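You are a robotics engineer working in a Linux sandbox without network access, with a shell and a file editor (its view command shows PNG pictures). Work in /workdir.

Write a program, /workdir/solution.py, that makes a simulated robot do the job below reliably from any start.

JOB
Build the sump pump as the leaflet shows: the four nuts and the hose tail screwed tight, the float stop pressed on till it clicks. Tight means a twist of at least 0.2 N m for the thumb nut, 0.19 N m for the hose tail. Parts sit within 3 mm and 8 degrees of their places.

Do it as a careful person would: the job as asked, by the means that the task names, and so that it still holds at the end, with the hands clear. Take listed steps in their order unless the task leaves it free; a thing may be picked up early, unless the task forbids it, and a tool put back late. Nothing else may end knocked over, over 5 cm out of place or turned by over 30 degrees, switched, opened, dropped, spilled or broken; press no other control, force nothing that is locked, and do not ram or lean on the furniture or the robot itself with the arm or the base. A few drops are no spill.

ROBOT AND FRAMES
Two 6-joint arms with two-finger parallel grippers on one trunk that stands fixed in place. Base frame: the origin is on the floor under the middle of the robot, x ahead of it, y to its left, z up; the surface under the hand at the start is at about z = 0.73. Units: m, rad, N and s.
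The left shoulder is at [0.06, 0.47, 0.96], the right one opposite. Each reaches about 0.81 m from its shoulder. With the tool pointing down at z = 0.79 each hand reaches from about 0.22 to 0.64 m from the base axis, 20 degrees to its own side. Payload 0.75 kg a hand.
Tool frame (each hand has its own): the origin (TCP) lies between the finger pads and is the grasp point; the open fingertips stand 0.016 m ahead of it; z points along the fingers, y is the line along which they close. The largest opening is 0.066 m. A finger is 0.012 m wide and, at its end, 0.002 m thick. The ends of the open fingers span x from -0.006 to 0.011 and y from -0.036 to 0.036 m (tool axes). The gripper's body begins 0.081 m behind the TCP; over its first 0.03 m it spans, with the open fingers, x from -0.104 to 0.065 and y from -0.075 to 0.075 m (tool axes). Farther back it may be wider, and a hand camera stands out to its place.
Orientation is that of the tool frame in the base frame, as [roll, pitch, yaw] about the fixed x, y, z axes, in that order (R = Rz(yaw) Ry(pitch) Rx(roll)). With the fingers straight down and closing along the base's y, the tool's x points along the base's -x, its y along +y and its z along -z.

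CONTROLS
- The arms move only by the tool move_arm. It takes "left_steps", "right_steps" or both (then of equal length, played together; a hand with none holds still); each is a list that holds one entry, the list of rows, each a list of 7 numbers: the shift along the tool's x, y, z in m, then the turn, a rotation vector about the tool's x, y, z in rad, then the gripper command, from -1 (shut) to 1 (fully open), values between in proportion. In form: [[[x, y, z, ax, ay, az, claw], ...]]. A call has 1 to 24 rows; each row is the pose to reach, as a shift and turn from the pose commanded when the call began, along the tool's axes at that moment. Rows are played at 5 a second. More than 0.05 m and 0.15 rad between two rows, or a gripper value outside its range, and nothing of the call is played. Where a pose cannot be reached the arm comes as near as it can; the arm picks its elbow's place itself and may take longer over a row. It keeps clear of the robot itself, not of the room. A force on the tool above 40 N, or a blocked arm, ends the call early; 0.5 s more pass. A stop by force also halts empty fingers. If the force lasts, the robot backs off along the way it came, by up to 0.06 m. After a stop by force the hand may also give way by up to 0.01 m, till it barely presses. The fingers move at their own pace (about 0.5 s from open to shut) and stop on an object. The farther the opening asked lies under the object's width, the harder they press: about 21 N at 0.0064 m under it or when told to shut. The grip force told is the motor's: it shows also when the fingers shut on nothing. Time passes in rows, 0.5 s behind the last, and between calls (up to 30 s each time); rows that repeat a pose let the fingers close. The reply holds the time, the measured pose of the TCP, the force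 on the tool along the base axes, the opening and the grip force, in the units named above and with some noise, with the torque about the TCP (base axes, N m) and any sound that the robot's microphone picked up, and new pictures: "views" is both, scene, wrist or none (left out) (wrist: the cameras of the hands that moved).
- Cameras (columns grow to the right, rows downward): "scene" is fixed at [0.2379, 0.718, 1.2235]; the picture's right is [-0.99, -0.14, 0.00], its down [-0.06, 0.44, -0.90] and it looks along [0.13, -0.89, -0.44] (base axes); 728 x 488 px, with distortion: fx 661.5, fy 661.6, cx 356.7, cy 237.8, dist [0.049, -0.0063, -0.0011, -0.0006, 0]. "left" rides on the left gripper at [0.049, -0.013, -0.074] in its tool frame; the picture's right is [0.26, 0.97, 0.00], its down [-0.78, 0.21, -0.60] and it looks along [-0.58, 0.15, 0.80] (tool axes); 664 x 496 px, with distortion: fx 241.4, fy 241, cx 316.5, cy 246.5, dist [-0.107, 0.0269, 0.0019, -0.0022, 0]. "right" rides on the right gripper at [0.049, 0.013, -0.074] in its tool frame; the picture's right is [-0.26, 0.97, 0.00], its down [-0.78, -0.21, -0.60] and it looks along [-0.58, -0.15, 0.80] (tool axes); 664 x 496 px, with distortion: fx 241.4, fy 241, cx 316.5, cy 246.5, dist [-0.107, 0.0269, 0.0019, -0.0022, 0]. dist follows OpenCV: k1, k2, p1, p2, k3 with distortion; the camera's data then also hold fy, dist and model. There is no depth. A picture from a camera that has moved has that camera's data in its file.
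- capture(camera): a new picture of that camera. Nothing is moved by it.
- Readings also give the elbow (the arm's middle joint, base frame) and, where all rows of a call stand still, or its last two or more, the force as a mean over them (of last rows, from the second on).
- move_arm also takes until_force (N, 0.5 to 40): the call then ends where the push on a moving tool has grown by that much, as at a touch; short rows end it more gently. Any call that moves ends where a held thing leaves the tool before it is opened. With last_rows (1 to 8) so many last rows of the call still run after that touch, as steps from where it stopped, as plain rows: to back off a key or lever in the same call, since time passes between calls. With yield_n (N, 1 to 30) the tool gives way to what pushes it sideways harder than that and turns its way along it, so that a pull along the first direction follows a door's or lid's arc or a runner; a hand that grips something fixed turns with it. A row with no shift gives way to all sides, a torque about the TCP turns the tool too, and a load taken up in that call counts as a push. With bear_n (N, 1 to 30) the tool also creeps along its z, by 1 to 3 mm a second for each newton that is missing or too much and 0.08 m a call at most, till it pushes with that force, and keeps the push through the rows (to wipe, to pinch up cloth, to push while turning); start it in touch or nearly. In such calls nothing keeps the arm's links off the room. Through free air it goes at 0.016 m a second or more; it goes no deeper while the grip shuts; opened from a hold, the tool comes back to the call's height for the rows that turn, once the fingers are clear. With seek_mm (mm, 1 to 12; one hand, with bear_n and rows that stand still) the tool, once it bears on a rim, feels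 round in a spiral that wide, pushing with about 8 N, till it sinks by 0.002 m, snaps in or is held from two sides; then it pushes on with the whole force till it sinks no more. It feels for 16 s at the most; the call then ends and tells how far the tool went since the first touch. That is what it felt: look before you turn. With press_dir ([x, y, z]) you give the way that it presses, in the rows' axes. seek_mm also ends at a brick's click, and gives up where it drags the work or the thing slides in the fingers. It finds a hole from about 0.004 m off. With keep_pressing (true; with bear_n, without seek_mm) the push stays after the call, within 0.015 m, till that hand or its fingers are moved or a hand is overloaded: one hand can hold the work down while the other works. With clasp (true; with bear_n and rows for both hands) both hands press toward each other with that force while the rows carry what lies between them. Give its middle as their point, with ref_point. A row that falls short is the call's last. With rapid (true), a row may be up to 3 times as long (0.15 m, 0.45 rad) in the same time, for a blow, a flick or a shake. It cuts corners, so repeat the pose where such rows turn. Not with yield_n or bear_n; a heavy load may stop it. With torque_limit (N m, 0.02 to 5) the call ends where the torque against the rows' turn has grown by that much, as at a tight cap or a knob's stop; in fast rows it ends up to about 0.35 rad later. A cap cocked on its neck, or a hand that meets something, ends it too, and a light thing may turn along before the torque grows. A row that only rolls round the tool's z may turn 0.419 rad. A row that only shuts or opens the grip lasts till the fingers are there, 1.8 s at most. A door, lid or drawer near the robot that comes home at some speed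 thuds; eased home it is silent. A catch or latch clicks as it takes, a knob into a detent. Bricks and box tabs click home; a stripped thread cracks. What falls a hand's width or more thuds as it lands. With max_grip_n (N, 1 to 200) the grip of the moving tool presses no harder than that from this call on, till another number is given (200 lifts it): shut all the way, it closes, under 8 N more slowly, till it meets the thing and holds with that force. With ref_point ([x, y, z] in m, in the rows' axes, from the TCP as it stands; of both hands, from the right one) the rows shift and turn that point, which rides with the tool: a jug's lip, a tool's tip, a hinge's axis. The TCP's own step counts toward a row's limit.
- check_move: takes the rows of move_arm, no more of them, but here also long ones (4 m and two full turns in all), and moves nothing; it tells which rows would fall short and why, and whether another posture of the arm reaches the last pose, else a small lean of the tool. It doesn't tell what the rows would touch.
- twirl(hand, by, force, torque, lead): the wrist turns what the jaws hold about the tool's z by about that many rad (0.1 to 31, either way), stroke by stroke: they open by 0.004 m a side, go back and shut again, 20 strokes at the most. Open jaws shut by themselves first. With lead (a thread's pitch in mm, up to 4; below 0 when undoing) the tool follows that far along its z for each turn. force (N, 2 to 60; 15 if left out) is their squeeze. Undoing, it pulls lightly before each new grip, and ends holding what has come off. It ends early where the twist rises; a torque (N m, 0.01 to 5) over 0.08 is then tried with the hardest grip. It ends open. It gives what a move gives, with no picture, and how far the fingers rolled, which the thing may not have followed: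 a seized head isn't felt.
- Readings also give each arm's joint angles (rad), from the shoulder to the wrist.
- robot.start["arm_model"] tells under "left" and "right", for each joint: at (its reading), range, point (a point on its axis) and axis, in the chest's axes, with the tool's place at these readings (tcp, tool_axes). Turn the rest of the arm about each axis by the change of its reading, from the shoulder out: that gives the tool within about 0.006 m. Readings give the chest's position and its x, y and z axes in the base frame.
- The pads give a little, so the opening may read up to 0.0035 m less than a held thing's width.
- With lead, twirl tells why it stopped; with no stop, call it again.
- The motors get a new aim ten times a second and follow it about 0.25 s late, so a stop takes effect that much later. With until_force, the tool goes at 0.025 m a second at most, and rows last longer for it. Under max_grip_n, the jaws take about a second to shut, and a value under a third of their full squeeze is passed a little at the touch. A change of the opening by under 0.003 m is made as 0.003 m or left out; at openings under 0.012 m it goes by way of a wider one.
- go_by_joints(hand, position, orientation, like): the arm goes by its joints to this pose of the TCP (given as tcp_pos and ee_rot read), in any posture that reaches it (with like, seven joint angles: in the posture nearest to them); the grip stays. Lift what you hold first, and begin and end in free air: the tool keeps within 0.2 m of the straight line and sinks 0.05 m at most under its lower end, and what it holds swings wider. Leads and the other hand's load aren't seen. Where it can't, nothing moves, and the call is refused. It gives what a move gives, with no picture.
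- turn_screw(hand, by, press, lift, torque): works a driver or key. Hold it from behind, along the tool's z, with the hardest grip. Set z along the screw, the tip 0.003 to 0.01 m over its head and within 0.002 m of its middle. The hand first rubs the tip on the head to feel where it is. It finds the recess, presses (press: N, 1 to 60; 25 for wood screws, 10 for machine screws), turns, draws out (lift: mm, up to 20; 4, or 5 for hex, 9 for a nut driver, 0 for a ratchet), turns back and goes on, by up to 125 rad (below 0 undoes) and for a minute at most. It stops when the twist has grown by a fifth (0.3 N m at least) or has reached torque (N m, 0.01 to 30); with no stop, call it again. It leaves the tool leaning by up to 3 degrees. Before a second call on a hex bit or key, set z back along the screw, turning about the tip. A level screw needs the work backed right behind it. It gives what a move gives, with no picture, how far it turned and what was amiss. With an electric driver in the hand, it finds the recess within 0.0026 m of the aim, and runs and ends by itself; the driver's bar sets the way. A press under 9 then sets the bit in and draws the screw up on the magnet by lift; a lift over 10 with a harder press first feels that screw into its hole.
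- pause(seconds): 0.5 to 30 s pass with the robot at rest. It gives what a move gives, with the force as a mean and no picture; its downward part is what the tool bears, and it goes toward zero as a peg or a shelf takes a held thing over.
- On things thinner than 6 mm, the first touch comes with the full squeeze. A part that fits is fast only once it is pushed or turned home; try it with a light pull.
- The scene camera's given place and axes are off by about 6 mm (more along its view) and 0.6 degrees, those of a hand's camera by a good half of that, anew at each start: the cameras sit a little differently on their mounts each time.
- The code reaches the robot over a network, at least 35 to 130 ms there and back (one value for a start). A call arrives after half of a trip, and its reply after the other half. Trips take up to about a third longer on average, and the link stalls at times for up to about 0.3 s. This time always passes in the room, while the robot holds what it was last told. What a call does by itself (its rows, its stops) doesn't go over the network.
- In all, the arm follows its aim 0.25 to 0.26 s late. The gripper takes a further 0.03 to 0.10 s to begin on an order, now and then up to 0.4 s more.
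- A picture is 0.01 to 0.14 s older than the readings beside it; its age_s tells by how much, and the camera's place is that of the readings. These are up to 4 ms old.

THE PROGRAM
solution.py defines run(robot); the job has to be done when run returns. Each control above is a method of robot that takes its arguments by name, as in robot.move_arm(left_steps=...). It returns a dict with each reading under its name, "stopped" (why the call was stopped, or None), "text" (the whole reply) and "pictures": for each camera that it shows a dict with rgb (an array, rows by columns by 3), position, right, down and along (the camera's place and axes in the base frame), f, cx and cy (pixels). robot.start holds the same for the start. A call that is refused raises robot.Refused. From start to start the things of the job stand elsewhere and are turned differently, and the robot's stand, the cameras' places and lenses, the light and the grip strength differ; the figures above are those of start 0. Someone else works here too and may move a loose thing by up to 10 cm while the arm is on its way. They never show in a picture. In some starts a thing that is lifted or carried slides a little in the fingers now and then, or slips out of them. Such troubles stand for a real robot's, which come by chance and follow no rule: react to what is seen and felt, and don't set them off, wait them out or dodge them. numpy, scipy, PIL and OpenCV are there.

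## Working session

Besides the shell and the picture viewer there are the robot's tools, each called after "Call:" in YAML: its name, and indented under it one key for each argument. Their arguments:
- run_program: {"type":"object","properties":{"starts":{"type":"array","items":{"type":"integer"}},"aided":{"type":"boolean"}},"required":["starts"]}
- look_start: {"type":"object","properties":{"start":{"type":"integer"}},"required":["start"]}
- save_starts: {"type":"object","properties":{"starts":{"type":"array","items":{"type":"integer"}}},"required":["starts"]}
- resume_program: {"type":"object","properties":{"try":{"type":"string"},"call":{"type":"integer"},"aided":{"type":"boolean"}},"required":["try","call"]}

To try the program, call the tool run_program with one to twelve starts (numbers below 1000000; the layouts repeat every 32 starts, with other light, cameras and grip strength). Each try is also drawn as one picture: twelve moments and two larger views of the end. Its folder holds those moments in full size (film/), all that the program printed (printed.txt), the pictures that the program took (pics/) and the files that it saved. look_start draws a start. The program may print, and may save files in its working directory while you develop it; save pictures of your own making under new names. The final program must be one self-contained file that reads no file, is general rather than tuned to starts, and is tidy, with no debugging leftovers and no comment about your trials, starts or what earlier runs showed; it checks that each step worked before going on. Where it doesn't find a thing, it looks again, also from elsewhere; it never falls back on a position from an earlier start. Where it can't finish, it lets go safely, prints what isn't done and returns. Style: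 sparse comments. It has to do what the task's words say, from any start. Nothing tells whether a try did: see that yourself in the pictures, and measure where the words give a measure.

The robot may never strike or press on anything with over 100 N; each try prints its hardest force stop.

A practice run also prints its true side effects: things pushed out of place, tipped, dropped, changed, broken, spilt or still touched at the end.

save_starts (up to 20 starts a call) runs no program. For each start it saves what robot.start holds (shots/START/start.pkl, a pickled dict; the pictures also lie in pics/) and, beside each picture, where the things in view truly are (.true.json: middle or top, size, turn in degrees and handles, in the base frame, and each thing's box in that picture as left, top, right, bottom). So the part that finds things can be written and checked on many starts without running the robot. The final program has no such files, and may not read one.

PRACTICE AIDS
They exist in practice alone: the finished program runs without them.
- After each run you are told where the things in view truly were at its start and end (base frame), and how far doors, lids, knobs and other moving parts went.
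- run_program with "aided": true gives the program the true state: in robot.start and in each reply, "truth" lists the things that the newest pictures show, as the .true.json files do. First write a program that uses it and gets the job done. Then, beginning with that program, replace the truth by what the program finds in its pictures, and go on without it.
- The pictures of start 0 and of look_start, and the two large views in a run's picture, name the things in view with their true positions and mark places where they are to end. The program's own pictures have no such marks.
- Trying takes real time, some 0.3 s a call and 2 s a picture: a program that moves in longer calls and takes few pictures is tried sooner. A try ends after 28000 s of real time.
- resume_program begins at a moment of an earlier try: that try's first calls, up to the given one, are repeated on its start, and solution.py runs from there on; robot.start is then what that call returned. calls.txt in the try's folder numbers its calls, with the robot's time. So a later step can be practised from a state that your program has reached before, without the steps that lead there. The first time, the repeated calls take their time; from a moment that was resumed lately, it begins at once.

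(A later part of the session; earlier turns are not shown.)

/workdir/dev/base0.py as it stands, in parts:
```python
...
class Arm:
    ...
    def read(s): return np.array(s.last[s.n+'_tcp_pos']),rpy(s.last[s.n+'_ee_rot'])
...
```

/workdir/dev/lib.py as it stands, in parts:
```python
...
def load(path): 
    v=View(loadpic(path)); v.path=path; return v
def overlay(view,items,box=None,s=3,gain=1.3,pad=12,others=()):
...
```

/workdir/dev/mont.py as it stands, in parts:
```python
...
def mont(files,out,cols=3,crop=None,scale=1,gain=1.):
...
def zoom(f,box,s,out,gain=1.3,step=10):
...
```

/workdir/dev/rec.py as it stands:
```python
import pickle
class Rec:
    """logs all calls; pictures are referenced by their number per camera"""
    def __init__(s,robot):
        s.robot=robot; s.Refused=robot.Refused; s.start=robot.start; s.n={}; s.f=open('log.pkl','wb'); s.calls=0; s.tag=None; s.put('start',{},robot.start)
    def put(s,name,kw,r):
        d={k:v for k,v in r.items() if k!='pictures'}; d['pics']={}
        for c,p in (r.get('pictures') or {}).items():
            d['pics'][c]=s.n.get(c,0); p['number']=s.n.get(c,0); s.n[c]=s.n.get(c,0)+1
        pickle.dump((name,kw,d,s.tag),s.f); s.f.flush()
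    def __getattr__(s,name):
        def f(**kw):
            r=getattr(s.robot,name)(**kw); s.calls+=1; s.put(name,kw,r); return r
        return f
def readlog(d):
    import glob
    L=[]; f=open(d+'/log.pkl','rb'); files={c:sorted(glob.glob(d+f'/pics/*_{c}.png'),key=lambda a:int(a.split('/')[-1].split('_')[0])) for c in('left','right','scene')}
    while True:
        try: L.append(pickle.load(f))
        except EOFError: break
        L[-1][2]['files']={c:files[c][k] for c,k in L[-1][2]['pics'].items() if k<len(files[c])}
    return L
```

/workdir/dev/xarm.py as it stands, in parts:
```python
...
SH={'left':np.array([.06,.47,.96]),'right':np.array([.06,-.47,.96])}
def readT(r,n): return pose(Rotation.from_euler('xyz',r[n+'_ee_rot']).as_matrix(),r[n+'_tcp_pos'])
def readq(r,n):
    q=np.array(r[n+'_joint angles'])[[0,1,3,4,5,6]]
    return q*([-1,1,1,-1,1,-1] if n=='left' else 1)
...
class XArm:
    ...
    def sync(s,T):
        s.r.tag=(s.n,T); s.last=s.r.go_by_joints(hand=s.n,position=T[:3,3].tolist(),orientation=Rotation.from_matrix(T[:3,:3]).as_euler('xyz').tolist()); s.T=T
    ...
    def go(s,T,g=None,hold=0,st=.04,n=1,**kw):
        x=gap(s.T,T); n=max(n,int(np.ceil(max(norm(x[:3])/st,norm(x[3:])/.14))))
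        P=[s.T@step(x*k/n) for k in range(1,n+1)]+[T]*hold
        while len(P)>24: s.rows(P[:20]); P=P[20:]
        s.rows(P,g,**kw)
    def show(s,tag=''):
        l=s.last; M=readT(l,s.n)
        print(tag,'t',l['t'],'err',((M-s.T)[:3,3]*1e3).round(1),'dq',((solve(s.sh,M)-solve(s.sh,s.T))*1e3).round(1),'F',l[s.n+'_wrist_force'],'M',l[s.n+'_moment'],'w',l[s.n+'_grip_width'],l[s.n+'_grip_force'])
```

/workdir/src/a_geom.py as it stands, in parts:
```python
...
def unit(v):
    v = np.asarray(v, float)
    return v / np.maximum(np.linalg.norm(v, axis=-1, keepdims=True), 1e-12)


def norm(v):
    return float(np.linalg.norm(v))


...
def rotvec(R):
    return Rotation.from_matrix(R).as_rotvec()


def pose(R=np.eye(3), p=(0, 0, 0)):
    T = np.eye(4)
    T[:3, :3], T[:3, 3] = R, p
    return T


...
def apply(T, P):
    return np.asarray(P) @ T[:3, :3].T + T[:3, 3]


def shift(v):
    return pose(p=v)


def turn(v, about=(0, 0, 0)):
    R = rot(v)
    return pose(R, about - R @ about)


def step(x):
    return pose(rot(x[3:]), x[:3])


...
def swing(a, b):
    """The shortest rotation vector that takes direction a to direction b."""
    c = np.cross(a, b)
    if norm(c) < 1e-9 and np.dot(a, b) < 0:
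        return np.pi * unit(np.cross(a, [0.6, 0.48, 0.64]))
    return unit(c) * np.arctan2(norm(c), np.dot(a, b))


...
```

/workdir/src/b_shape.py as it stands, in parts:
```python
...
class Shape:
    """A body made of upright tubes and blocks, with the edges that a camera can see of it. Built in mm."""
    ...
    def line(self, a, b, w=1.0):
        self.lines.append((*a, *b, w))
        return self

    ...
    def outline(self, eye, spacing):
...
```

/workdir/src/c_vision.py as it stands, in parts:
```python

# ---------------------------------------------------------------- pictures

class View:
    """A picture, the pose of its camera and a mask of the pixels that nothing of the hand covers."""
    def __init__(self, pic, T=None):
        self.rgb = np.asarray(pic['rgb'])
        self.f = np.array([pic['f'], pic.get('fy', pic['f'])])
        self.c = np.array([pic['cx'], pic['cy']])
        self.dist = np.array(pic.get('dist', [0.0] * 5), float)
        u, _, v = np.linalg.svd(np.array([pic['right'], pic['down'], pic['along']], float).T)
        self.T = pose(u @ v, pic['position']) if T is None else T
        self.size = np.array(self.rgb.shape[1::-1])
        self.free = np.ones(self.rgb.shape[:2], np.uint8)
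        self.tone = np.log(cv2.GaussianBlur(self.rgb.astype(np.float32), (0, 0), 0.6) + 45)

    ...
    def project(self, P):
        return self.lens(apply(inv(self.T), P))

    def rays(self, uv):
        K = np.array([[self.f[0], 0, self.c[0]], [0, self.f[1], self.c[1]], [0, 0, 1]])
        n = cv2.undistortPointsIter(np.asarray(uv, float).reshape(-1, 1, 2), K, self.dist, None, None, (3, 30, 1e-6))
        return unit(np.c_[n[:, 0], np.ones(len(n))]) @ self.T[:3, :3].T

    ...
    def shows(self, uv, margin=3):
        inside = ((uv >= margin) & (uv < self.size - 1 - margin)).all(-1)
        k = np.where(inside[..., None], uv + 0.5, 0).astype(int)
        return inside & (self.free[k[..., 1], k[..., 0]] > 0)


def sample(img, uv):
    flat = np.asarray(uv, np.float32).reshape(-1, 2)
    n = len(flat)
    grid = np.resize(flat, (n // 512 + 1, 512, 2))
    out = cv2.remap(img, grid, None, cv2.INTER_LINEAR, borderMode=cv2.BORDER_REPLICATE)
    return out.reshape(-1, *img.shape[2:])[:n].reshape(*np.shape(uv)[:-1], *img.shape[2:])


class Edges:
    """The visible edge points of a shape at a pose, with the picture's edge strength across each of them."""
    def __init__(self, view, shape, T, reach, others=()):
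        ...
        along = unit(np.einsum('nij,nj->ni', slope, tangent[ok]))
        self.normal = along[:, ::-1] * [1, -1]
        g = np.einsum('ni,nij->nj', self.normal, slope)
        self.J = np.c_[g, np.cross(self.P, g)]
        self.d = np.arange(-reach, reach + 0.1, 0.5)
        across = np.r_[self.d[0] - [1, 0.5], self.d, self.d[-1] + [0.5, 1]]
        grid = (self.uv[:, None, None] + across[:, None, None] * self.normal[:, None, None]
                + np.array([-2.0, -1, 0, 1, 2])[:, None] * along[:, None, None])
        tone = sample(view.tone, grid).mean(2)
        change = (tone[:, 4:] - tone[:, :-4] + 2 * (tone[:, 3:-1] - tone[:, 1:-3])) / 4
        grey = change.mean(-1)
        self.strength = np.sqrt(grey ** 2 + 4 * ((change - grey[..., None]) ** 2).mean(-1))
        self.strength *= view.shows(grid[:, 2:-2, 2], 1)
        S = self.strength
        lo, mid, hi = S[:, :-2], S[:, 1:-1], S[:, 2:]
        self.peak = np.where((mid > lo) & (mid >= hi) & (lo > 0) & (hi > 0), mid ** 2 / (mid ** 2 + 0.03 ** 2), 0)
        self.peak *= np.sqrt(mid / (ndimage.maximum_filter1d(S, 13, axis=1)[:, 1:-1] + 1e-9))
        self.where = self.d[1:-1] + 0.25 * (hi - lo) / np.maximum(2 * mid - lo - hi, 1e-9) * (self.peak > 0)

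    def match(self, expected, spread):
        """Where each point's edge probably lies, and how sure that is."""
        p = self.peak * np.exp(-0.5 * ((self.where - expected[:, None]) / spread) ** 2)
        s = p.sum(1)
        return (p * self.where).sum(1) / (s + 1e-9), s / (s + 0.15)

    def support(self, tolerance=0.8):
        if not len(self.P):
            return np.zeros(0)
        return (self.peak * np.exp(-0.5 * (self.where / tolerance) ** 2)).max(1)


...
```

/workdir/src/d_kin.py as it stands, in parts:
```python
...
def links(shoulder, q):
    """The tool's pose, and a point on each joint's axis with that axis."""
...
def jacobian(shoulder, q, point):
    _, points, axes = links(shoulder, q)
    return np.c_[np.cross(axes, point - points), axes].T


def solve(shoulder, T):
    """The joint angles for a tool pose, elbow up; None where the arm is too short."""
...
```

View /workdir/pics/a.png

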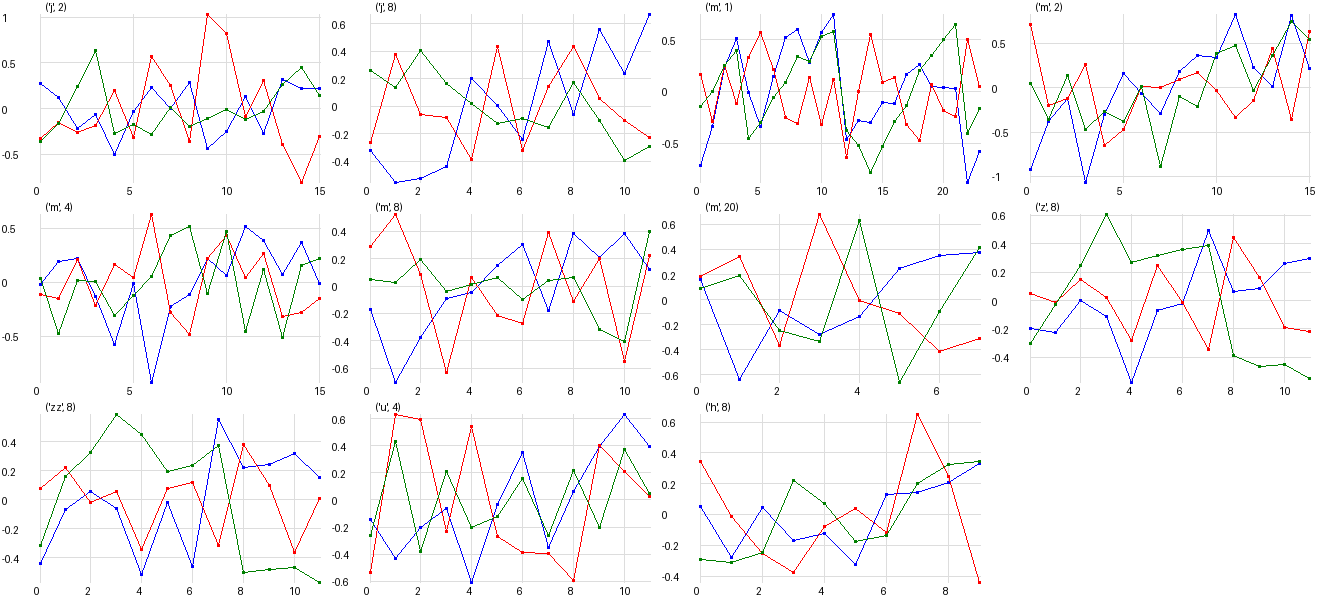

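```bash
cd /workdir; cat > solution.py <<'E'
exec(open('/workdir/dev/xarm.py').read())
def run(robot):
    robot=Rec(robot)
    a=XArm(robot,'right'); L=XArm(robot,'left')
    L.sync(pose(rot(Y*.25)@DOWN,[.45,.2,.86])); a.sync(pose(rot(Y*.25)@DOWN,[.45,-.3,.89]))
    for h in (a,L):
        for g in (1,.6,.2,-.2,-.6,-1):
            h.go(h.T,g,hold=3,views='wrist'); h.show()
    L.go(L.T,1); a.go(a.T,0.)
    L.sync(pose(DOWN,[.4,.3,1.0]))
    R=rot(Z*-np.pi/2)@rot(-Y*70*DEG)@DOWN
    L.sync(pose(R,[.36,.1,.94])); L.show()
    for r in (0,45,90,180-15):
        a.sync(pose(rot(Z*r*DEG)@DOWN,[.36,-.09,.86])); a.show(); robot.capture(camera='left'); robot.capture(camera='scene')
E
```

```text
(no output)
```

Call:
run_program:
  starts: [0]
  aided: true

```text
start 0: the program ran to its end; ended at 34 s after 30 calls; force stops 0; side effects: none; picture: runs/012_start0/film.png
truly, at the start (base frame, m): pump foot middle [0.427, -0.157, 0.794], turned -89.0 degrees; inlet screen middle [0.55, -0.043, 0.75], turned -95.0 degrees; ceramic shaft middle [0.571, -0.1, 0.779], turned -89.0 degrees; thrust bush middle [0.319, -0.136, 0.746], turned 70.0 degrees; pump casing middle [0.581, 0.185, 0.764], turned 168.0 degrees; impeller middle [0.536, -0.171, 0.764], turned 13.0 degrees; casing seal middle [0.569, -0.31, 0.754], turned -89.0 degrees; pump motor middle [0.543, -0.533, 0.781], turned 164.0 degrees; stud washer middle [0.425, 0.01, 0.751], turned -89.0 degrees; stud washer middle [0.425, 0.062, 0.751], turned -89.0 degrees; stud washer middle [0.37, 0.01, 0.751], turned -89.0 degrees; stud washer middle [0.37, 0.062, 0.751], turned -89.0 degrees; check valve middle [0.316, 0.163, 0.759], turned 38.0 degrees; switch float middle [0.415, -0.515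, 0.76], turned -21.0 degrees; thumb nut middle [0.336, -0.453, 0.749], turned -96.0 degrees; thumb nut middle [0.392, -0.398, 0.749], turned 144.0 degrees
truly, at the end (base frame, m): pump foot middle [0.427, -0.157, 0.794], turned -89.0 degrees; inlet screen middle [0.55, -0.043, 0.75], turned -95.0 degrees; ceramic shaft middle [0.571, -0.1, 0.779], turned -89.0 degrees; thrust bush middle [0.319, -0.136, 0.746], turned 70.0 degrees; pump casing middle [0.581, 0.185, 0.764], turned 168.0 degrees; impeller middle [0.536, -0.171, 0.764], turned 13.0 degrees; casing seal middle [0.569, -0.31, 0.754], turned -89.0 degrees; pump motor middle [0.543, -0.533, 0.781], turned 164.0 degrees; stud washer middle [0.425, 0.01, 0.751], turned -89.0 degrees; stud washer middle [0.425, 0.062, 0.751], turned -89.0 degrees; stud washer middle [0.37, 0.01, 0.751], turned -89.0 degrees; stud washer middle [0.37, 0.062, 0.751], turned -89.0 degrees; check valve middle [0.316, 0.163, 0.759], turned 38.0 degrees; thumb nut middle [0.336, -0.453, 0.749], turned -96.0 degrees; thumb nut middle [0.392, -0.398, 0.749], turned 144.0 degrees; thumb nut middle [0.504, -0.325, 0.749], turned 25.0 degrees
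 t 3.8 err [-2.  -0.3 -5.3] dq [ 1.  10.2  4.2  0.  -0.4  5.1] F [-0.8, -0.3, 0.9] M [-0.01, -0.05, -0.02] w 0.0661 0.0
 t 5.4 err [-1.9 -0.5 -6.5] dq [ 0.6 11.2  6.7 -0.1 -4.8  5.4] F [0.5, 0.3, -0.2] M [-0.03, 0.01, -0.04] w 0.0529 0.1
 t 7.0 err [-3.  -0.9 -6.4] dq [ 0.8  9.6  9.6 -0.5 -2.9 -0.3] F [-0.7, -0.2, -0.4] M [-0.01, -0.01, -0.04] w 0.04 0.1
 t 8.6 err [-2.7 -1.6 -6.6] dq [ 1.  11.   7.9 -4.8 -1.1 -1.5] F [-0.7, -0.5, 0.7] M [-0.01, 0.03, 0.02] w 0.026 0.0
 t 10.1 err [-2.8 -1.5 -6.7] dq [ 0.5 10.5  9.1 -3.1 -2.4 -2.4] F [-0.3, 0.7, 0.4] M [-0.01, 0.0, -0.02] w 0.0129 0.1
 t 11.7 err [-2.8 -1.4 -6.7] dq [ 0.7 10.6  8.9 -3.  -2.4 -2.2] F [-0.1, 0.4, 0.0] M [-0.03, -0.01, -0.01] w 0.0 16.1
 t 13.1 err [-1.6  2.2 -6.8] dq [ 1.1  9.9  7.9  2.5 -4.5 -4.3] F [-0.8, 0.2, 1.1] M [-0.02, -0.01, 0.05] w 0.0661 0.0
 t 14.5 err [-2.4  2.7 -6.7] dq [ 1.4 10.5  7.4  2.   0.9 -2.9] F [-1.4, 1.6, 0.1] M [-0.03, 0.0, 0.03] w 0.0529 0.0
 t 16.1 err [-2.   2.5 -7.8] dq [ 1.1  9.6 12.1  2.6 -8.2 -2.8] F [0.0, 0.8, 0.1] M [0.02, -0.01, -0.01] w 0.04 0.0
 t 17.7 err [-3.3  3.1 -7.4] dq [ 1.6 11.   9.8  0.9  2.1 -2.1] F [-3.1, 2.3, -0.1] M [-0.04, -0.03, 0.05] w 0.026 0.1
 t 19.3 err [-2.3  2.7 -7.8] dq [ 1.1 11.  10.   2.9 -4.  -2.9] F [-0.1, -0.1, 0.1] M [0.03, 0.02, 0.0] w 0.0129 0.0
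 t 20.9 err [-2.3  2.9 -7.8] dq [ 1.3 11.6  9.   3.3 -2.2 -2.8] F [-0.7, 0.6, 0.7] M [-0.01, 0.02, 0.03] w 0.0 16.9
 t 27.3 err [ 0.4  1.9 -3.6] dq [ 3.4  3.4  2.   8.2 -4.4 -7.8] F [0.7, 0.7, 0.9] M [-0.01, 0.03, -0.04] w 0.0658 0.0
 t 28.6 err [-4.1 -3.9 -7.6] dq [ 0.7  8.7 12.6  2.6  3.  -2.2] F [-1.7, -2.0, 1.0] M [-0.02, 0.02, -0.01] w 0.033 0.1
 t 30.1 err [-2.9 -3.4 -7.9] dq [ 0.7 10.8 10.  -0.9  0.5 13.8] F [-1.4, -1.0, 0.1] M [0.01, 0.0, -0.04] w 0.033 0.1
 t 31.6 err [-2.3 -2.8 -8. ] dq [-0.3 10.2 11.3  1.1 -5.5  9.5] F [-0.3, 0.0, 0.7] M [-0.03, 0.02, -0.05] w 0.033 0.1
 t 33.5 err [-3.  -3.1 -8. ] dq [-0.4 11.  10.   3.5 -0.5 -0.8] F [-0.2, -2.1, 0.2] M [0.03, -0.05, -0.01] w 0.033 0.1
```

```bash
cd /workdir; ls runs/012_start0/pics/*.png | xargs -n1 basename | tr '\n' ' '; python3 -c "
import sys,glob; sys.path.insert(0,'dev')
from mont import *
f=sorted(glob.glob('runs/012_start0/pics/*left.png'))
mont([f[1],f[3],f[6]]+f[7:10],'pics/a.png',3,gain=1.7)
"; cat runs/012_start0/pics/003_right.json | tr -d ' \n'
```

```text
000_left.png 000_right.png 000_scene.png 003_right.png 004_right.png 006_right.png 007_right.png 008_right.png 009_right.png 011_left.png 012_left.png 013_left.png 014_left.png 016_left.png 017_left.png 025_left.png 026_scene.png 028_left.png 029_scene.png 031_left.png 032_scene.png 034_left.png 035_scene.png {"position":[0.42,-0.2873,0.969],"right":[0.251,0.965,-0.0752],"down":[0.904,-0.2059,0.3747],"along":[0.3462,-0.162,-0.924],"f":241.4,"cx":316.5,"cy":246.5,"fy":241.0,"dist":[-0.107,0.0269,0.0019,-0.0022,0],"model":"radial","age_s":0.048}
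```

View /workdir/pics/a.png

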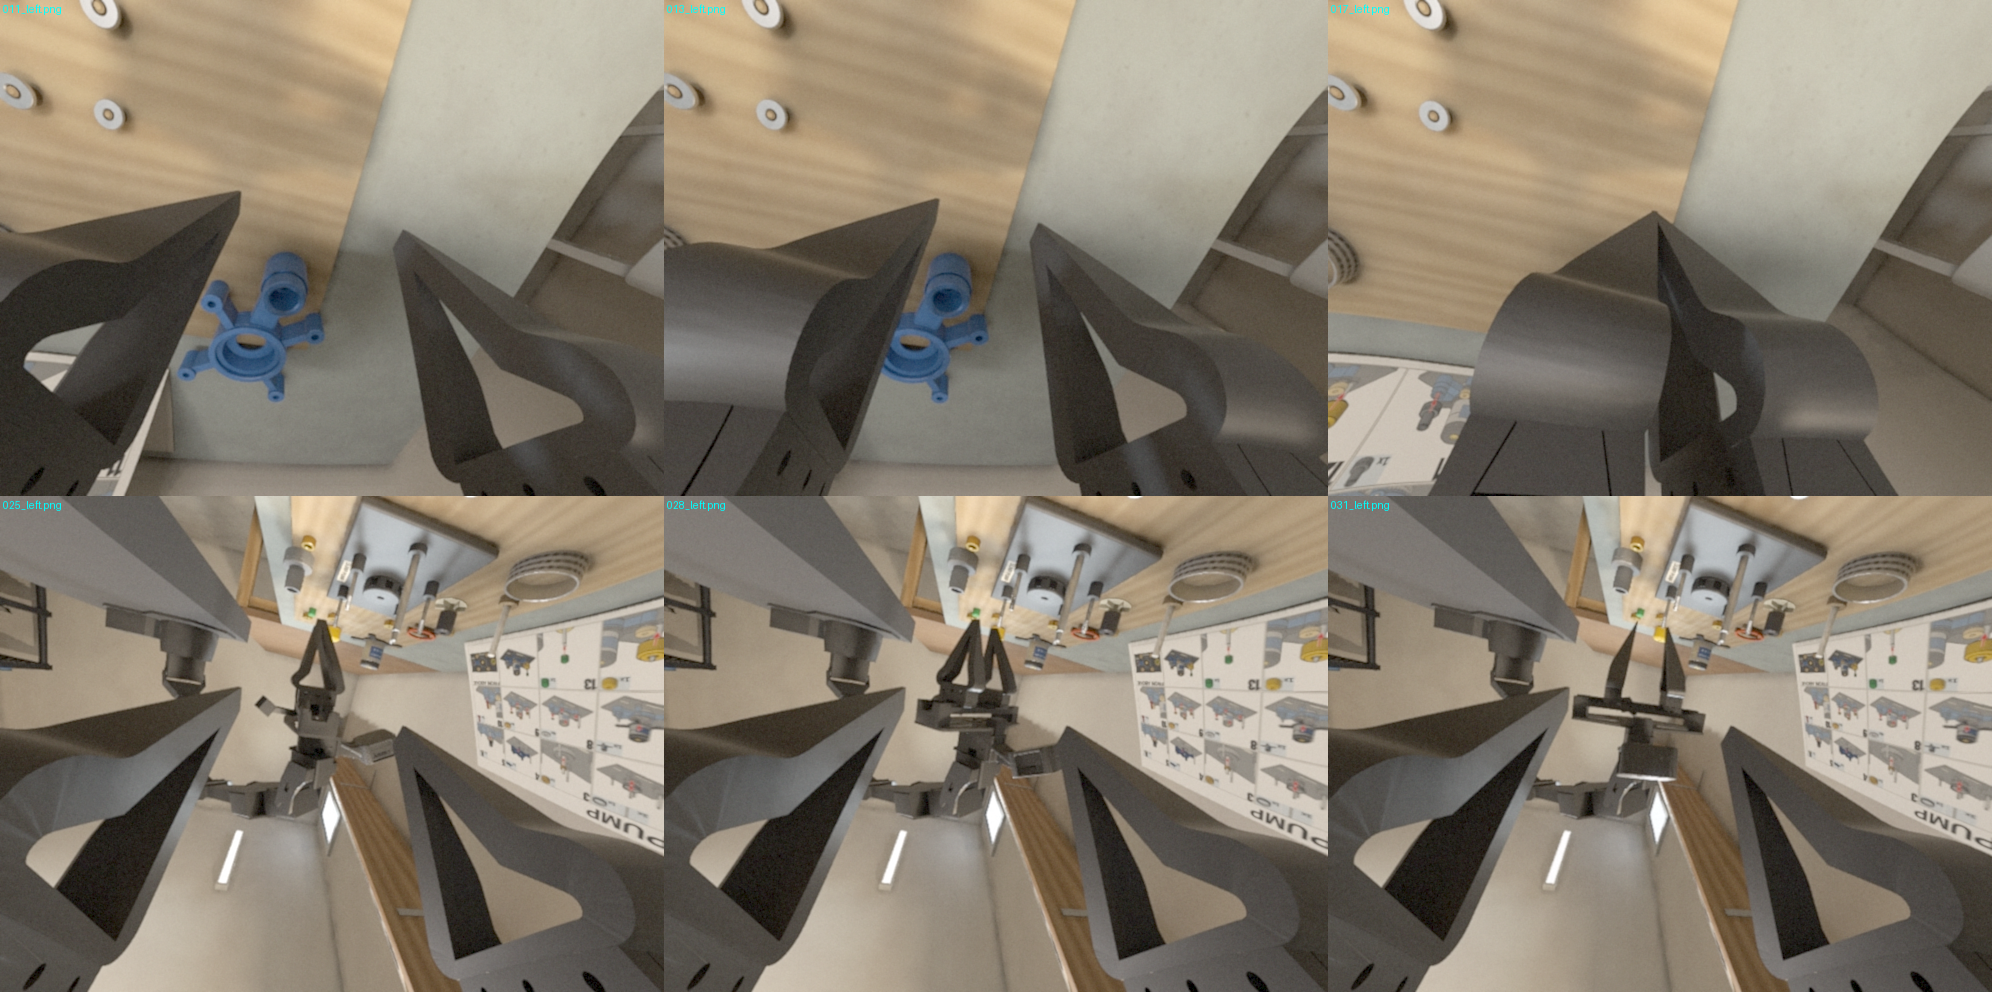

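```bash
cd /workdir; export OMP_NUM_THREADS=1; cat > /tmp/r.py <<'E'
exec(open('/workdir/dev/xarm.py').read())
L=readlog('runs/012_start0')
# orthographic-like rectification of the side views on the tool's planes
out=[]
def rect(v,T,ax,cam,ext=(-110,80,-170,30),s=3.2,off=0):
    u=np.arange(ext[0],ext[1],1/s); w=np.arange(ext[2],ext[3],1/s); U,W=np.meshgrid(u,w)
    P=np.zeros(U.shape+(3,)); P[...,ax]=U; P[...,2]=W; P[...,1-ax]=off
    im=sample(v.rgb,v.project(apply(T,P*MM))); im=Image.fromarray(im).point(lambda a:255*(a/255)**.55); d=ImageDraw.Draw(im)
    for x in range(-100,81,20): d.line([(x-ext[0])*s,0,(x-ext[0])*s,8],fill='cyan'); d.text(((x-ext[0])*s,10),str(x),fill='cyan')
    for z in range(-160,30,20):
        d.text((2,(z-ext[2])*s-5),str(z),fill='cyan')
        for x in range(-100,81,20): d.point([((x-ext[0])*s+i,(z-ext[2])*s+j) for i in(0,1) for j in(0,1)],fill='red')
    return np.array(im)
C=[l for l in L if l[0]=='capture' and 'left' in l[2]['files']]
S=[l for l in L if l[0]=='go_by_joints'][-4:]
for i,ax,off in((0,0,16),(2,1,0),(3,0,-16)):
    v=load(C[i][2]['files']['left']); T=readT(S[i][2],'right')
    tip=apply(T,[0,0,.016]); print(v.project(tip))
    out.append((v,T,ax,off))
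# shift so that the tips match
for (v,T,ax,off),uv in zip(out,[(321,123),(323,128),None]):
    if uv: 
        tip=apply(T,[0,0,.016]); r=v.rays([uv])[0]; p=v.T[:3,3]+r*norm(tip-v.T[:3,3]); v.T=turn(swing(r,unit(tip-v.T[:3,3])),v.T[:3,3])@v.T
mont([rect(v,T,ax,'left',off=off) for v,T,ax,off in out[:2]],'pics/a.png',3)
E
python3 /tmp/r.py; python3 -c "
import sys,glob; sys.path.insert(0,'dev')
from mont import *
import numpy as np
P='runs/012_start0/pics/'
mont([np.array(zoom(P+'011_left.png',(190,170,270,270),5,None,2)),np.array(zoom(P+'011_left.png',(375,210,455,310),5,None,2)),np.array(zoom(P+'016_left.png',(285,190,365,290),5,None,2)),np.array(zoom(P+'017_left.png',(285,190,365,290),5,None,2))],'pics/b.png',4)"
```

```text
[318.34 103.56]
[320.46 104.27]
[319.9  104.73]
```

View /workdir/pics/a.png

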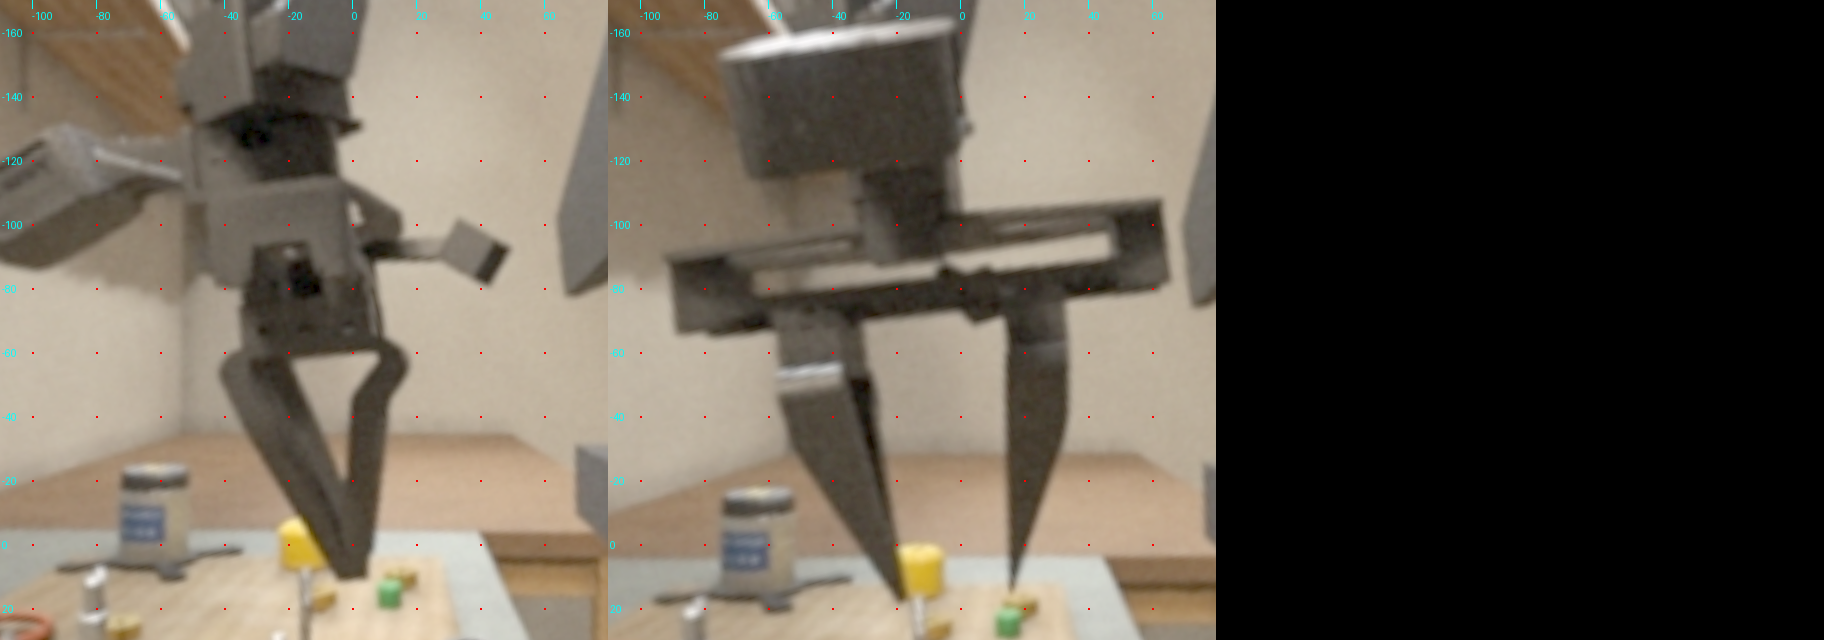

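View /workdir/pics/b.png

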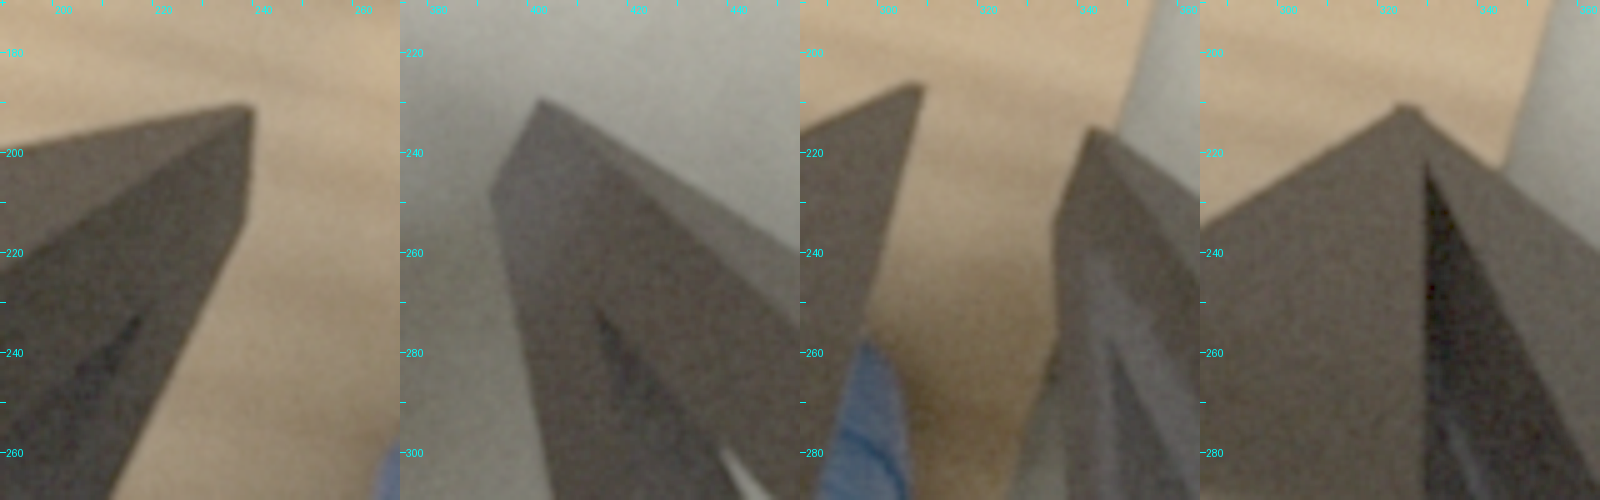

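```bash
cd /workdir; export OMP_NUM_THREADS=1 OPENBLAS_NUM_THREADS=1; cat > dev/finger_geo.py <<'E'
exec(open('/workdir/dev/xarm.py').read())
def fingers(w,xa=7.,xb=-3.,zt=16.,t0=1.,xc=-17.,xd=15.,td=15.,y0=0.,yc=0.):
    s=Shape(); s.middle=np.array([0,0,0.])
    for k in (1,-1):
        y=w/2+y0
        s.line((xa,k*y,zt),(xb,k*y,zt)).line((xb,k*y,zt),(xc,k*(y+yc),-25)).line((xa,k*(y+t0),zt),(xd,k*(y+td),-25))
    return s
from foot_geo import defaults
import inspect
g={k:float(p.default) for k,p in list(inspect.signature(fingers).parameters.items())[1:]}
def toolview(path,d,n):
    v=load(path); v.T=inv(readT(d,n))@v.T; return v
if __name__=='__main__':
    L=readlog('runs/012_start0'); O=[]
    for name,kw,d,tag in L[1:]:
        for n in SH:
            if name=='move_arm' and n in d['files'] and d[n+'_grip_width']>.02: O.append((n,toolview(d['files'][n],d,n),d[n+'_grip_width']*1e3))
    for n in SH: print(n,np.mean([v.T for m,v,w in O if m==n],0).round(5).tolist())
    T={n:np.eye(4) for n in SH}; free=['xb','t0','xc','xd','td','y0','yc']; g0=dict(g)
    for s in [12,12,8,8,6,5,4,3,2,2,1.5,1,1,1,1]:
        N=len(free)+12; H=np.zeros((N,N)); b=np.zeros(N); sc=[]
        for n,v,w in O:
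            sh=fingers(w,**g); e=Edges(v,sh,T[n],int(2.5*s+2)); C=inv(v.T)@T[n]; eye=inv(C)[:3,3]; sp=3.0*norm(eye-sh.middle)/v.f[0]
            J=np.zeros((len(e.P),N))
            for j,k in enumerate(free):
                P=fingers(w,**{**g,k:g[k]+1e-4}).outline(eye,sp)[0]; J[:,j]=((P[e.index]-e.P)*e.J[:,:3]).sum(1)/1e-4
            o=len(free)+6*(n=='left'); J[:,o:o+6]=e.J
            d,sure=e.match(np.zeros(len(e.P)),s); w_=e.weight*sure/(1+s*s); H+=J.T@(J*w_[:,None]); b+=J.T@(w_*d); sc.append(e.support().mean())
        for j,k in enumerate(free): H[j,j]+=3.**-2; b[j]-=(g[k]-g0[k])*3.**-2
        for n in SH:
            o=len(free)+6*(n=='left'); I=np.array([.004]*3+[.005]*3)**-2.; H[o:o+6,o:o+6]+=np.diag(I); b[o:o+6]-=I*gap(np.eye(4),T[n])
        x=np.linalg.solve(H,b)
        for j,k in enumerate(free): g[k]+=x[j]
        for n in SH: T[n]=T[n]@step(x[len(free)+6*(n=='left'):][:6])
    print({k:round(float(v),2) for k,v in g.items()},np.array(sc)); print(np.sqrt(np.diag(np.linalg.inv(H)))[:len(free)])
    for n in SH: print(n,gap(np.eye(4),T[n])*1e3)
    mont([overlay(v,[(fingers(w,**g),T[n])],(130,160,520,380),1,1.8) for n,v,w in O],'pics/a.png',4)
E
python3 dev/finger_geo.py
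```

```text
left [[0.25607, -0.77705, -0.575, 0.04878], [0.96666, 0.20604, 0.15205, -0.01293], [0.00032, -0.59476, 0.8039, -0.07436], [0.0, 0.0, 0.0, 1.0]]
right [[-0.25626, -0.77684, -0.5752, 0.04906], [0.96661, -0.20496, -0.15382, 0.01246], [0.00159, -0.59541, 0.80342, -0.07425], [0.0, 0.0, 0.0, 1.0]]
{'xa': 7.0, 'xb': -3.01, 'zt': 16.0, 't0': 1.61, 'xc': -16.29, 'xd': 15.69, 'td': 18.3, 'y0': 0.16, 'yc': 3.54} [0.87 0.81 0.91 0.91 0.8  0.86 0.85 0.79]
[0.28 0.48 0.5  0.35 0.56 0.1  0.2 ]
left [-0.59  2.04 -6.24 -6.47 -0.51 -9.48]
right [-2.84 -1.37  5.53  8.62  0.27  0.41]
```

View /workdir/pics/a.png

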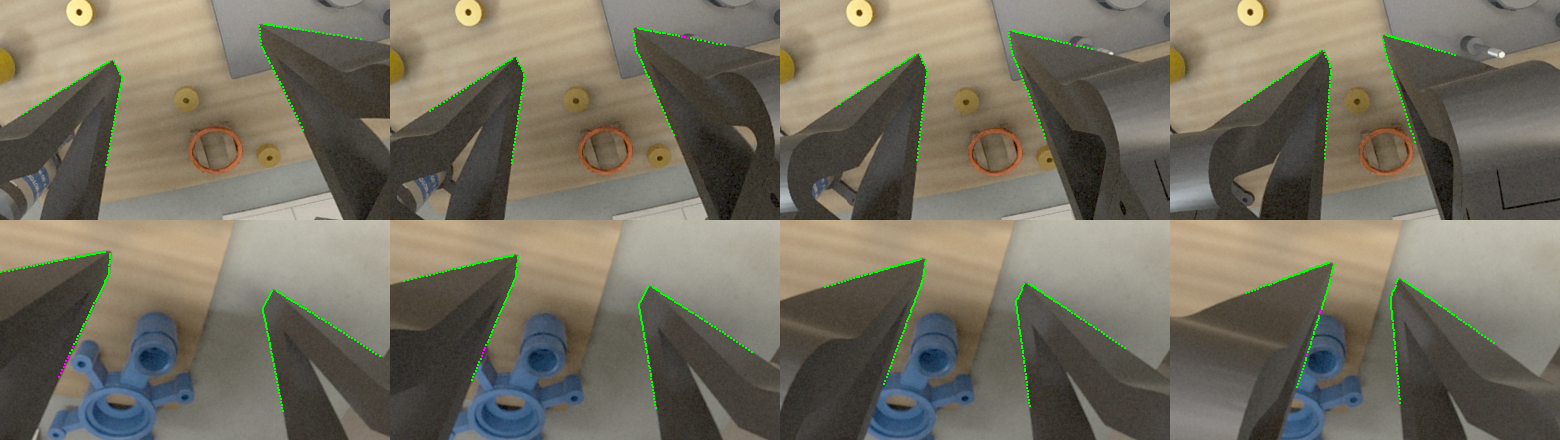

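```bash
cd /workdir; export OMP_NUM_THREADS=1 OPENBLAS_NUM_THREADS=1; cat > /tmp/r.py <<'E'
exec(open('/workdir/dev/xarm.py').read())
from finger_geo import fingers,toolview
g={'xa': 7.0, 'xb': -3.01, 'zt': 16.0, 't0': 1.61, 'xc': -16.29, 'xd': 15.69, 'td': 18.3, 'y0': 0.16, 'yc': 3.54}
R=[];M=[]
for s in range(36):
    d=pickle.load(open(f'shots/{s}/start.pkl','rb'))
    for n in SH:
        v=toolview(f'shots/{s}/pics/000_{n}.png',d,n); sh=fingers(d[n+'_grip_width']*1e3,**g); M.append(np.r_[v.T[:3,3]*1e3,rotvec(v.T[:3,:3])/DEG,v.f,v.c,v.dist[:2]])
        r=max((fit([v],sh,shift(np.array(o)*MM),[.005]*3+[.006]*3,(12,8,5,3,2,1,1),prior=np.eye(4)) for o in [(0,0,0),(4,0,0),(-4,0,0),(0,4,0),(0,-4,0),(0,0,6),(0,0,-6)]),key=lambda r:r.score)
        R.append(np.r_[gap(np.eye(4),r.T)*1e3,r.score])
R=np.array(R); ok=R[:,6]>.6; print(R[:,6]); M=np.array(M)
for i in (0,1): print(R[i::2][ok[i::2]].mean(0),R[i::2][ok[i::2]].std(0)); print(M[i::2].mean(0),M[i::2].std(0))
print(np.sqrt(np.diag(r.cov))*1e3)
E
python3 /tmp/r.py
```

```text
[0.9  0.93 0.9  0.92 0.88 0.91 0.92 0.88 0.92 0.9  0.92 0.91 0.95 0.85 0.87 0.91 0.92 0.9  0.9  0.87 0.91 0.91 0.91 0.91 0.93 0.92 0.95 0.9  0.91 0.96 0.91 0.93 0.9  0.94 0.94 0.9  0.93 0.89 0.88
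 0.91 0.94 0.92 0.92 0.92 0.87 0.84 0.96 0.93 0.94 0.9  0.93 0.96 0.9  0.87 0.92 0.92 0.9  0.87 0.93 0.87 0.91 0.83 0.93 0.92 0.89 0.89 0.93 0.93 0.91 0.88 0.92 0.89]
[ 0.41 -0.09  0.06 -0.86  1.09 -0.3   0.92] [3.31 1.82 3.77 3.1  2.75 3.17 0.02]
[ 48.56 -12.84 -74.29 -31.14 -23.98  72.43 241.4  241.   316.5  246.5   -0.11   0.03] [0.34 0.17 0.4  0.07 0.05 0.06 0.   0.   0.   0.   0.   0.  ]
[ 0.99 -0.42  0.5   2.9   3.61 -0.64  0.9 ] [2.44 1.91 3.42 2.63 3.13 3.11 0.03]
[ 48.56  12.92 -74.27 -25.67 -33.35 100.8  241.4  241.   316.5  246.5   -0.11   0.03] [0.36 0.39 0.16 0.07 0.06 0.06 0.   0.   0.   0.   0.   0.  ]
[0.07 0.08 0.21 3.49 2.92 2.25]
```

```bash
cd /workdir; export OMP_NUM_THREADS=1 OPENBLAS_NUM_THREADS=1; cat > /tmp/r.py <<'E'
exec(open('/workdir/dev/xarm.py').read())
for run in ('runs/008_start1','runs/008_start6','runs/012_start0'):
  L=readlog(run)
  for n in SH:
    A=[];B=[]
    for name,kw,d,tag in L:
        if n in d['files']:
            p=json.load(open(d['files'][n].replace('.png','.json'))); p['rgb']=np.zeros((4,4,3),np.uint8); C=View(p).T
            A.append(inv(readT(d,n))@C); B.append(inv(links(SH[n],readq(d,n))[0])@C)
    for M in (A,B):
        e=np.array([gap(M[0],m) for m in M]); print(n,len(M),np.mean([m[:3,3] for m in M],0)*1e3,e.std(0)*1e3)
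print(json.dumps({k:v for k,v in L[0][2].items() if k in('arm_model',)})[:1500])
E
python3 /tmp/r.py
```

```text
left 33 [ 48.55 -12.87 -74.26] [0.17 0.21 0.14 0.76 0.62 0.67]
left 33 [ 48.59 -12.85 -74.27] [0.27 0.3  0.31 0.94 0.69 0.9 ]
right 33 [ 48.4   12.67 -74.11] [0.28 0.22 0.2  0.69 0.71 0.59]
right 33 [ 48.39  12.76 -73.94] [0.36 0.4  0.28 1.   0.81 0.92]
left 32 [ 48.63 -12.95 -74.33] [0.18 0.17 0.12 1.01 0.77 0.57]
left 32 [ 48.54 -12.94 -74.22] [0.27 0.36 0.37 1.03 1.31 0.93]
right 33 [ 48.77  12.78 -74.33] [0.21 0.21 0.2  0.58 0.78 0.7 ]
right 33 [ 48.71  12.83 -74.22] [0.31 0.37 0.25 0.8  0.88 0.83]Traceback (most recent call last):
  File "/tmp/r.py", line 9, in <module>
    A.append(inv(readT(d,n))@C); B.append(inv(links(SH[n],readq(d,n))[0])@C)
                 ~~~~~^^^^^
  File "<string>", line 4, in readT
KeyError: 'left_ee_rot'
```

```bash
cd /workdir; export OMP_NUM_THREADS=1 OPENBLAS_NUM_THREADS=1; ls /tmp/c1.pkl /tmp/c2.pkl; cat > /tmp/r.py <<'E'
__name__='x'
exec(open('/workdir/dev/errfit.py').read())
for o in O: o['qj']=o['q'].copy()
def mount(o):
    v=[p['mount'] for p in O if p['run']==o['run'] and p['n']==o['n']]
    return pose(Rotation.from_matrix([m[:3,:3] for m in v]).mean().as_matrix(),np.mean([m[:3,3] for m in v],0))
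def toq(n,T,q):
    for i in range(3):
        K=links(SH[n],q)[0]; J=jacobian(SH[n],q,K[:3,3]); q=q+np.linalg.solve(J.T@J+1e-6*np.eye(6),J.T@np.r_[T[:3,3]-K[:3,3],rotvec(T[:3,:3]@K[:3,:3].T)])
    return q
for src in ('joint','tcp','cam'):
    for o in O: o['q']={'joint':lambda:o['qj'],'tcp':lambda:toq(o['n'],o['M'],o['qj']),'cam':lambda:toq(o['n'],o['cam']@inv(mount(o)),o['qj'])}[src]()
    print(src,end=' '); run([],False)
G=lambda o,j:o['g'][j]; S=lambda o,j:np.tanh(o['g'][j]/.03); Dr=lambda o,j:o['dir'][j]
run([(j,G) for j in(1,2,3,4)]+[(j,Dr) for j in range(6)])
E
python3 /tmp/r.py
```

```text
/tmp/c1.pkl
/tmp/c2.pkl
joint ALL [0.55 0.56 0.58 0.15 0.14 0.26]
tcp ALL [0.43 0.4  0.45 0.15 0.13 0.26]
cam ALL [0.43 0.42 0.45 0.15 0.13 0.25]
_start1 foot [ 1.08 -2.78 -0.47  3.34] rms [0.34 0.48 0.45 0.13 0.12 0.07]
     r off [-0.32  0.52 -0.99 -0.17  1.85 -1.66] mount [ 1.8   0.6  -3.13] [-0.3  -0.16 -0.02] f [-0.01  0.22 -0.4  -0.57  0.   -0.01 -0.02 -0.01 -0.   -0.01]
     l off [-0.68  0.38  0.14  1.46  0.7  -0.77] mount [-0.07  1.75  0.57] [-0.48  0.27 -0.01] f [-0.01 -0.15 -0.34 -0.1  -0.    0.   -0.01 -0.02 -0.01  0.03]
_start6 foot [-0.88  2.6   0.13  4.29] rms [0.35 0.34 0.4  0.16 0.11 0.07]
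     r off [ 0.05  0.33 -0.34 -0.09  0.03  0.53] mount [ 2.85  2.72 -3.03] [ 0.37 -0.13  0.01] f [-0.01 -0.1  -0.57 -0.08  0.01  0.01  0.    0.   -0.01 -0.01]
     l off [-0.6  -0.27  0.81  2.17 -1.26 -3.23] mount [ 4.35 -0.96 -6.1 ] [-0.27 -0.08 -0.04] f [ 0.03 -0.18 -0.76  0.25  0.    0.    0.02 -0.06  0.02 -0.01]
start22 foot [ 4.95  2.36 -0.21  3.79] rms [0.24 0.29 0.3  0.11 0.12 0.07]
     r off [ 0.72  0.21 -0.37 -3.37  0.28  1.49] mount [ 0.73  0.34 -5.97] [-0.03  0.27  0.02] f [-0.01  0.06 -0.03 -0.36  0.    0.    0.   -0.    0.    0.02]
     l off [-0.   -0.16  0.71 -1.68 -1.7  -3.19] mount [-2.78 -2.96 -0.08] [-0.41  0.32 -0.04] f [ 0.02 -0.27 -0.16  0.28  0.   -0.   -0.01  0.02  0.02 -0.01]
start26 foot [ 4.83  4.5  -0.84  3.47] rms [0.62 0.48 0.48 0.12 0.11 0.45]
     r off [-0.19 -0.03  0.21 -1.54  0.2  -0.4 ] mount [-1.6   3.94  4.33] [-0.27 -0.11 -0.01] f [-0.   -0.04 -0.18 -0.31  0.01  0.01  0.01 -0.    0.02 -0.03]
     l off [-0.18 -0.87  0.15 -1.53 -3.14  1.11] mount [-0.71 -2.62 -0.02] [ 0.14 -0.26  0.02] f [ 0.05  0.07 -0.37  0.57  0.    0.   -0.01  0.04  0.01 -0.04]
ALL [0.41 0.41 0.41 0.13 0.12 0.24]
```

```bash
cd /workdir; export OMP_NUM_THREADS=1 OPENBLAS_NUM_THREADS=1
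python3 - <<'E'
import pickle,numpy as np
c=np.array([np.r_[pickle.load(open(f'shots/{s}/start.pkl','rb'))['chest position'],np.ravel(pickle.load(open(f'shots/{s}/start.pkl','rb'))['chest axes'])] for s in range(36)]); print(c.min(0),c.max(0))
d=pickle.load(open('shots/0/start.pkl','rb')); print(d.keys()); print({k:(v if k!='rgb' else 0) for k,v in d['pictures']['left'].items()})
s=open('src/c_vision.py').read()
s=s.replace("self.tone = np.log(cv2.GaussianBlur(self.rgb.astype(np.float32), (0, 0), 0.6) + 45)","self.tone = cv2.GaussianBlur(self.rgb.astype(np.float32), (0, 0), 0.6)")
old=s[s.index("        tone = sample(view.tone, grid).mean(2)"):s.index("        self.where =")]
new='''        tone = sample(view.tone, grid).mean(2) + 45
        tone /= tone.mean(1, keepdims=True)
        change = (tone[:, 4:] - tone[:, :-4] + 2 * (tone[:, 3:-1] - tone[:, 1:-3])) / 4
        grey = change.mean(-1)
        S = np.sqrt(grey ** 2 + 4 * ((change - grey[..., None]) ** 2).mean(-1)) * view.shows(grid[:, 2:-2, 2], 1)
        lo, mid, hi = S[:, :-2], S[:, 1:-1], S[:, 2:]
        contrast = mid / tone[:, 3:-3].mean(-1)
        self.peak = ((mid > lo) & (mid >= hi) & (lo > 0) & (hi > 0)) * contrast ** 2 / (contrast ** 2 + 0.03 ** 2)
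        self.peak *= np.sqrt(mid / (ndimage.maximum_filter1d(S, 13, axis=1)[:, 1:-1] + 1e-9))
'''
s=s.replace(old,new)
open('src/c_vision.py','w').write(s)
E
python3 dev/finger_geo.py | tail -4; python3 -c "
import pickle; g=pickle.load(open('dev/foot_g.pkl','rb'))[0]; print({k:round(float(v),1) for k,v in g.items()})"
```

```text
[-2.000e-04 -3.000e-04  9.598e-01  1.000e+00  0.000e+00  0.000e+00
 -4.000e-04  1.000e+00  0.000e+00  0.000e+00  0.000e+00  1.000e+00] [1.000e-04 2.000e-04 9.602e-01 1.000e+00 4.000e-04 0.000e+00 0.000e+00
 1.000e+00 0.000e+00 0.000e+00 0.000e+00 1.000e+00]
dict_keys(['stopped', 'text', 't', 'left_tcp_pos', 'left_ee_rot', 'left_wrist_force', 'left_moment', 'left_grip_width', 'left_grip_force', 'left_joint angles', 'left_elbow', 'right_tcp_pos', 'right_ee_rot', 'right_wrist_force', 'right_moment', 'right_grip_width', 'right_grip_force', 'right_joint angles', 'right_elbow', 'chest position', 'chest axes', 'pictures', 'arm_model'])
{'position': array([0.2969, 0.0612, 1.0844]), 'right': array([-0.2517,  0.9676,  0.0213]), 'down': array([0.7857, 0.1914, 0.5883]), 'along': array([ 0.5651,  0.1647, -0.8084]), 'f': 241.4, 'cx': 316.5, 'cy': 246.5, 'fy': 241.0, 'dist': array([-0.107 ,  0.0269,  0.0019, -0.0022,  0.    ]), 'model': 'radial', 'age_s': 0.032, 'rgb': 0}
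{'xa': 7.0, 'xb': -3.03, 'zt': 16.0, 't0': 1.73, 'xc': -16.37, 'xd': 15.66, 'td': 18.39, 'y0': 0.1, 'yc': 3.54} [0.87 0.81 0.91 0.92 0.79 0.86 0.84 0.8 ]
[0.28 0.48 0.5  0.35 0.56 0.1  0.2 ]
left [-0.55  2.07 -6.17 -6.54 -0.35 -8.98]
right [-2.81 -1.35  5.59  8.28  0.12  0.95]
{'px': -4.9, 'pa': 119.3, 'pb': 67.4, 'pz': -1.0, 'sx': -0.0, 'sy': -56.1, 'sa': 30.3, 'sb': 6.2, 'ox': 90.1, 'oy': -34.0, 'oa': 18.2, 'ob': 6.2, 'lz': 0.1, 'bz': 17.3, 'br': 24.6, 'hr': 4.4, 't': 47.1, 'cr': 7.7, 'cz': 17.2, 'sr': 2.6, 'tr': 2.7, 'tz0': 45.7, 'tz1': 59.0, 'tz': 60.7, 'tt': 2.0, 'rx': -98.2, 'rcr': 8.9, 'rcz': 7.1, 'rr': 4.0, 'rz': 81.8, 'rr2': 2.8, 'rz2': 91.7, 'rt': 2.7}
```

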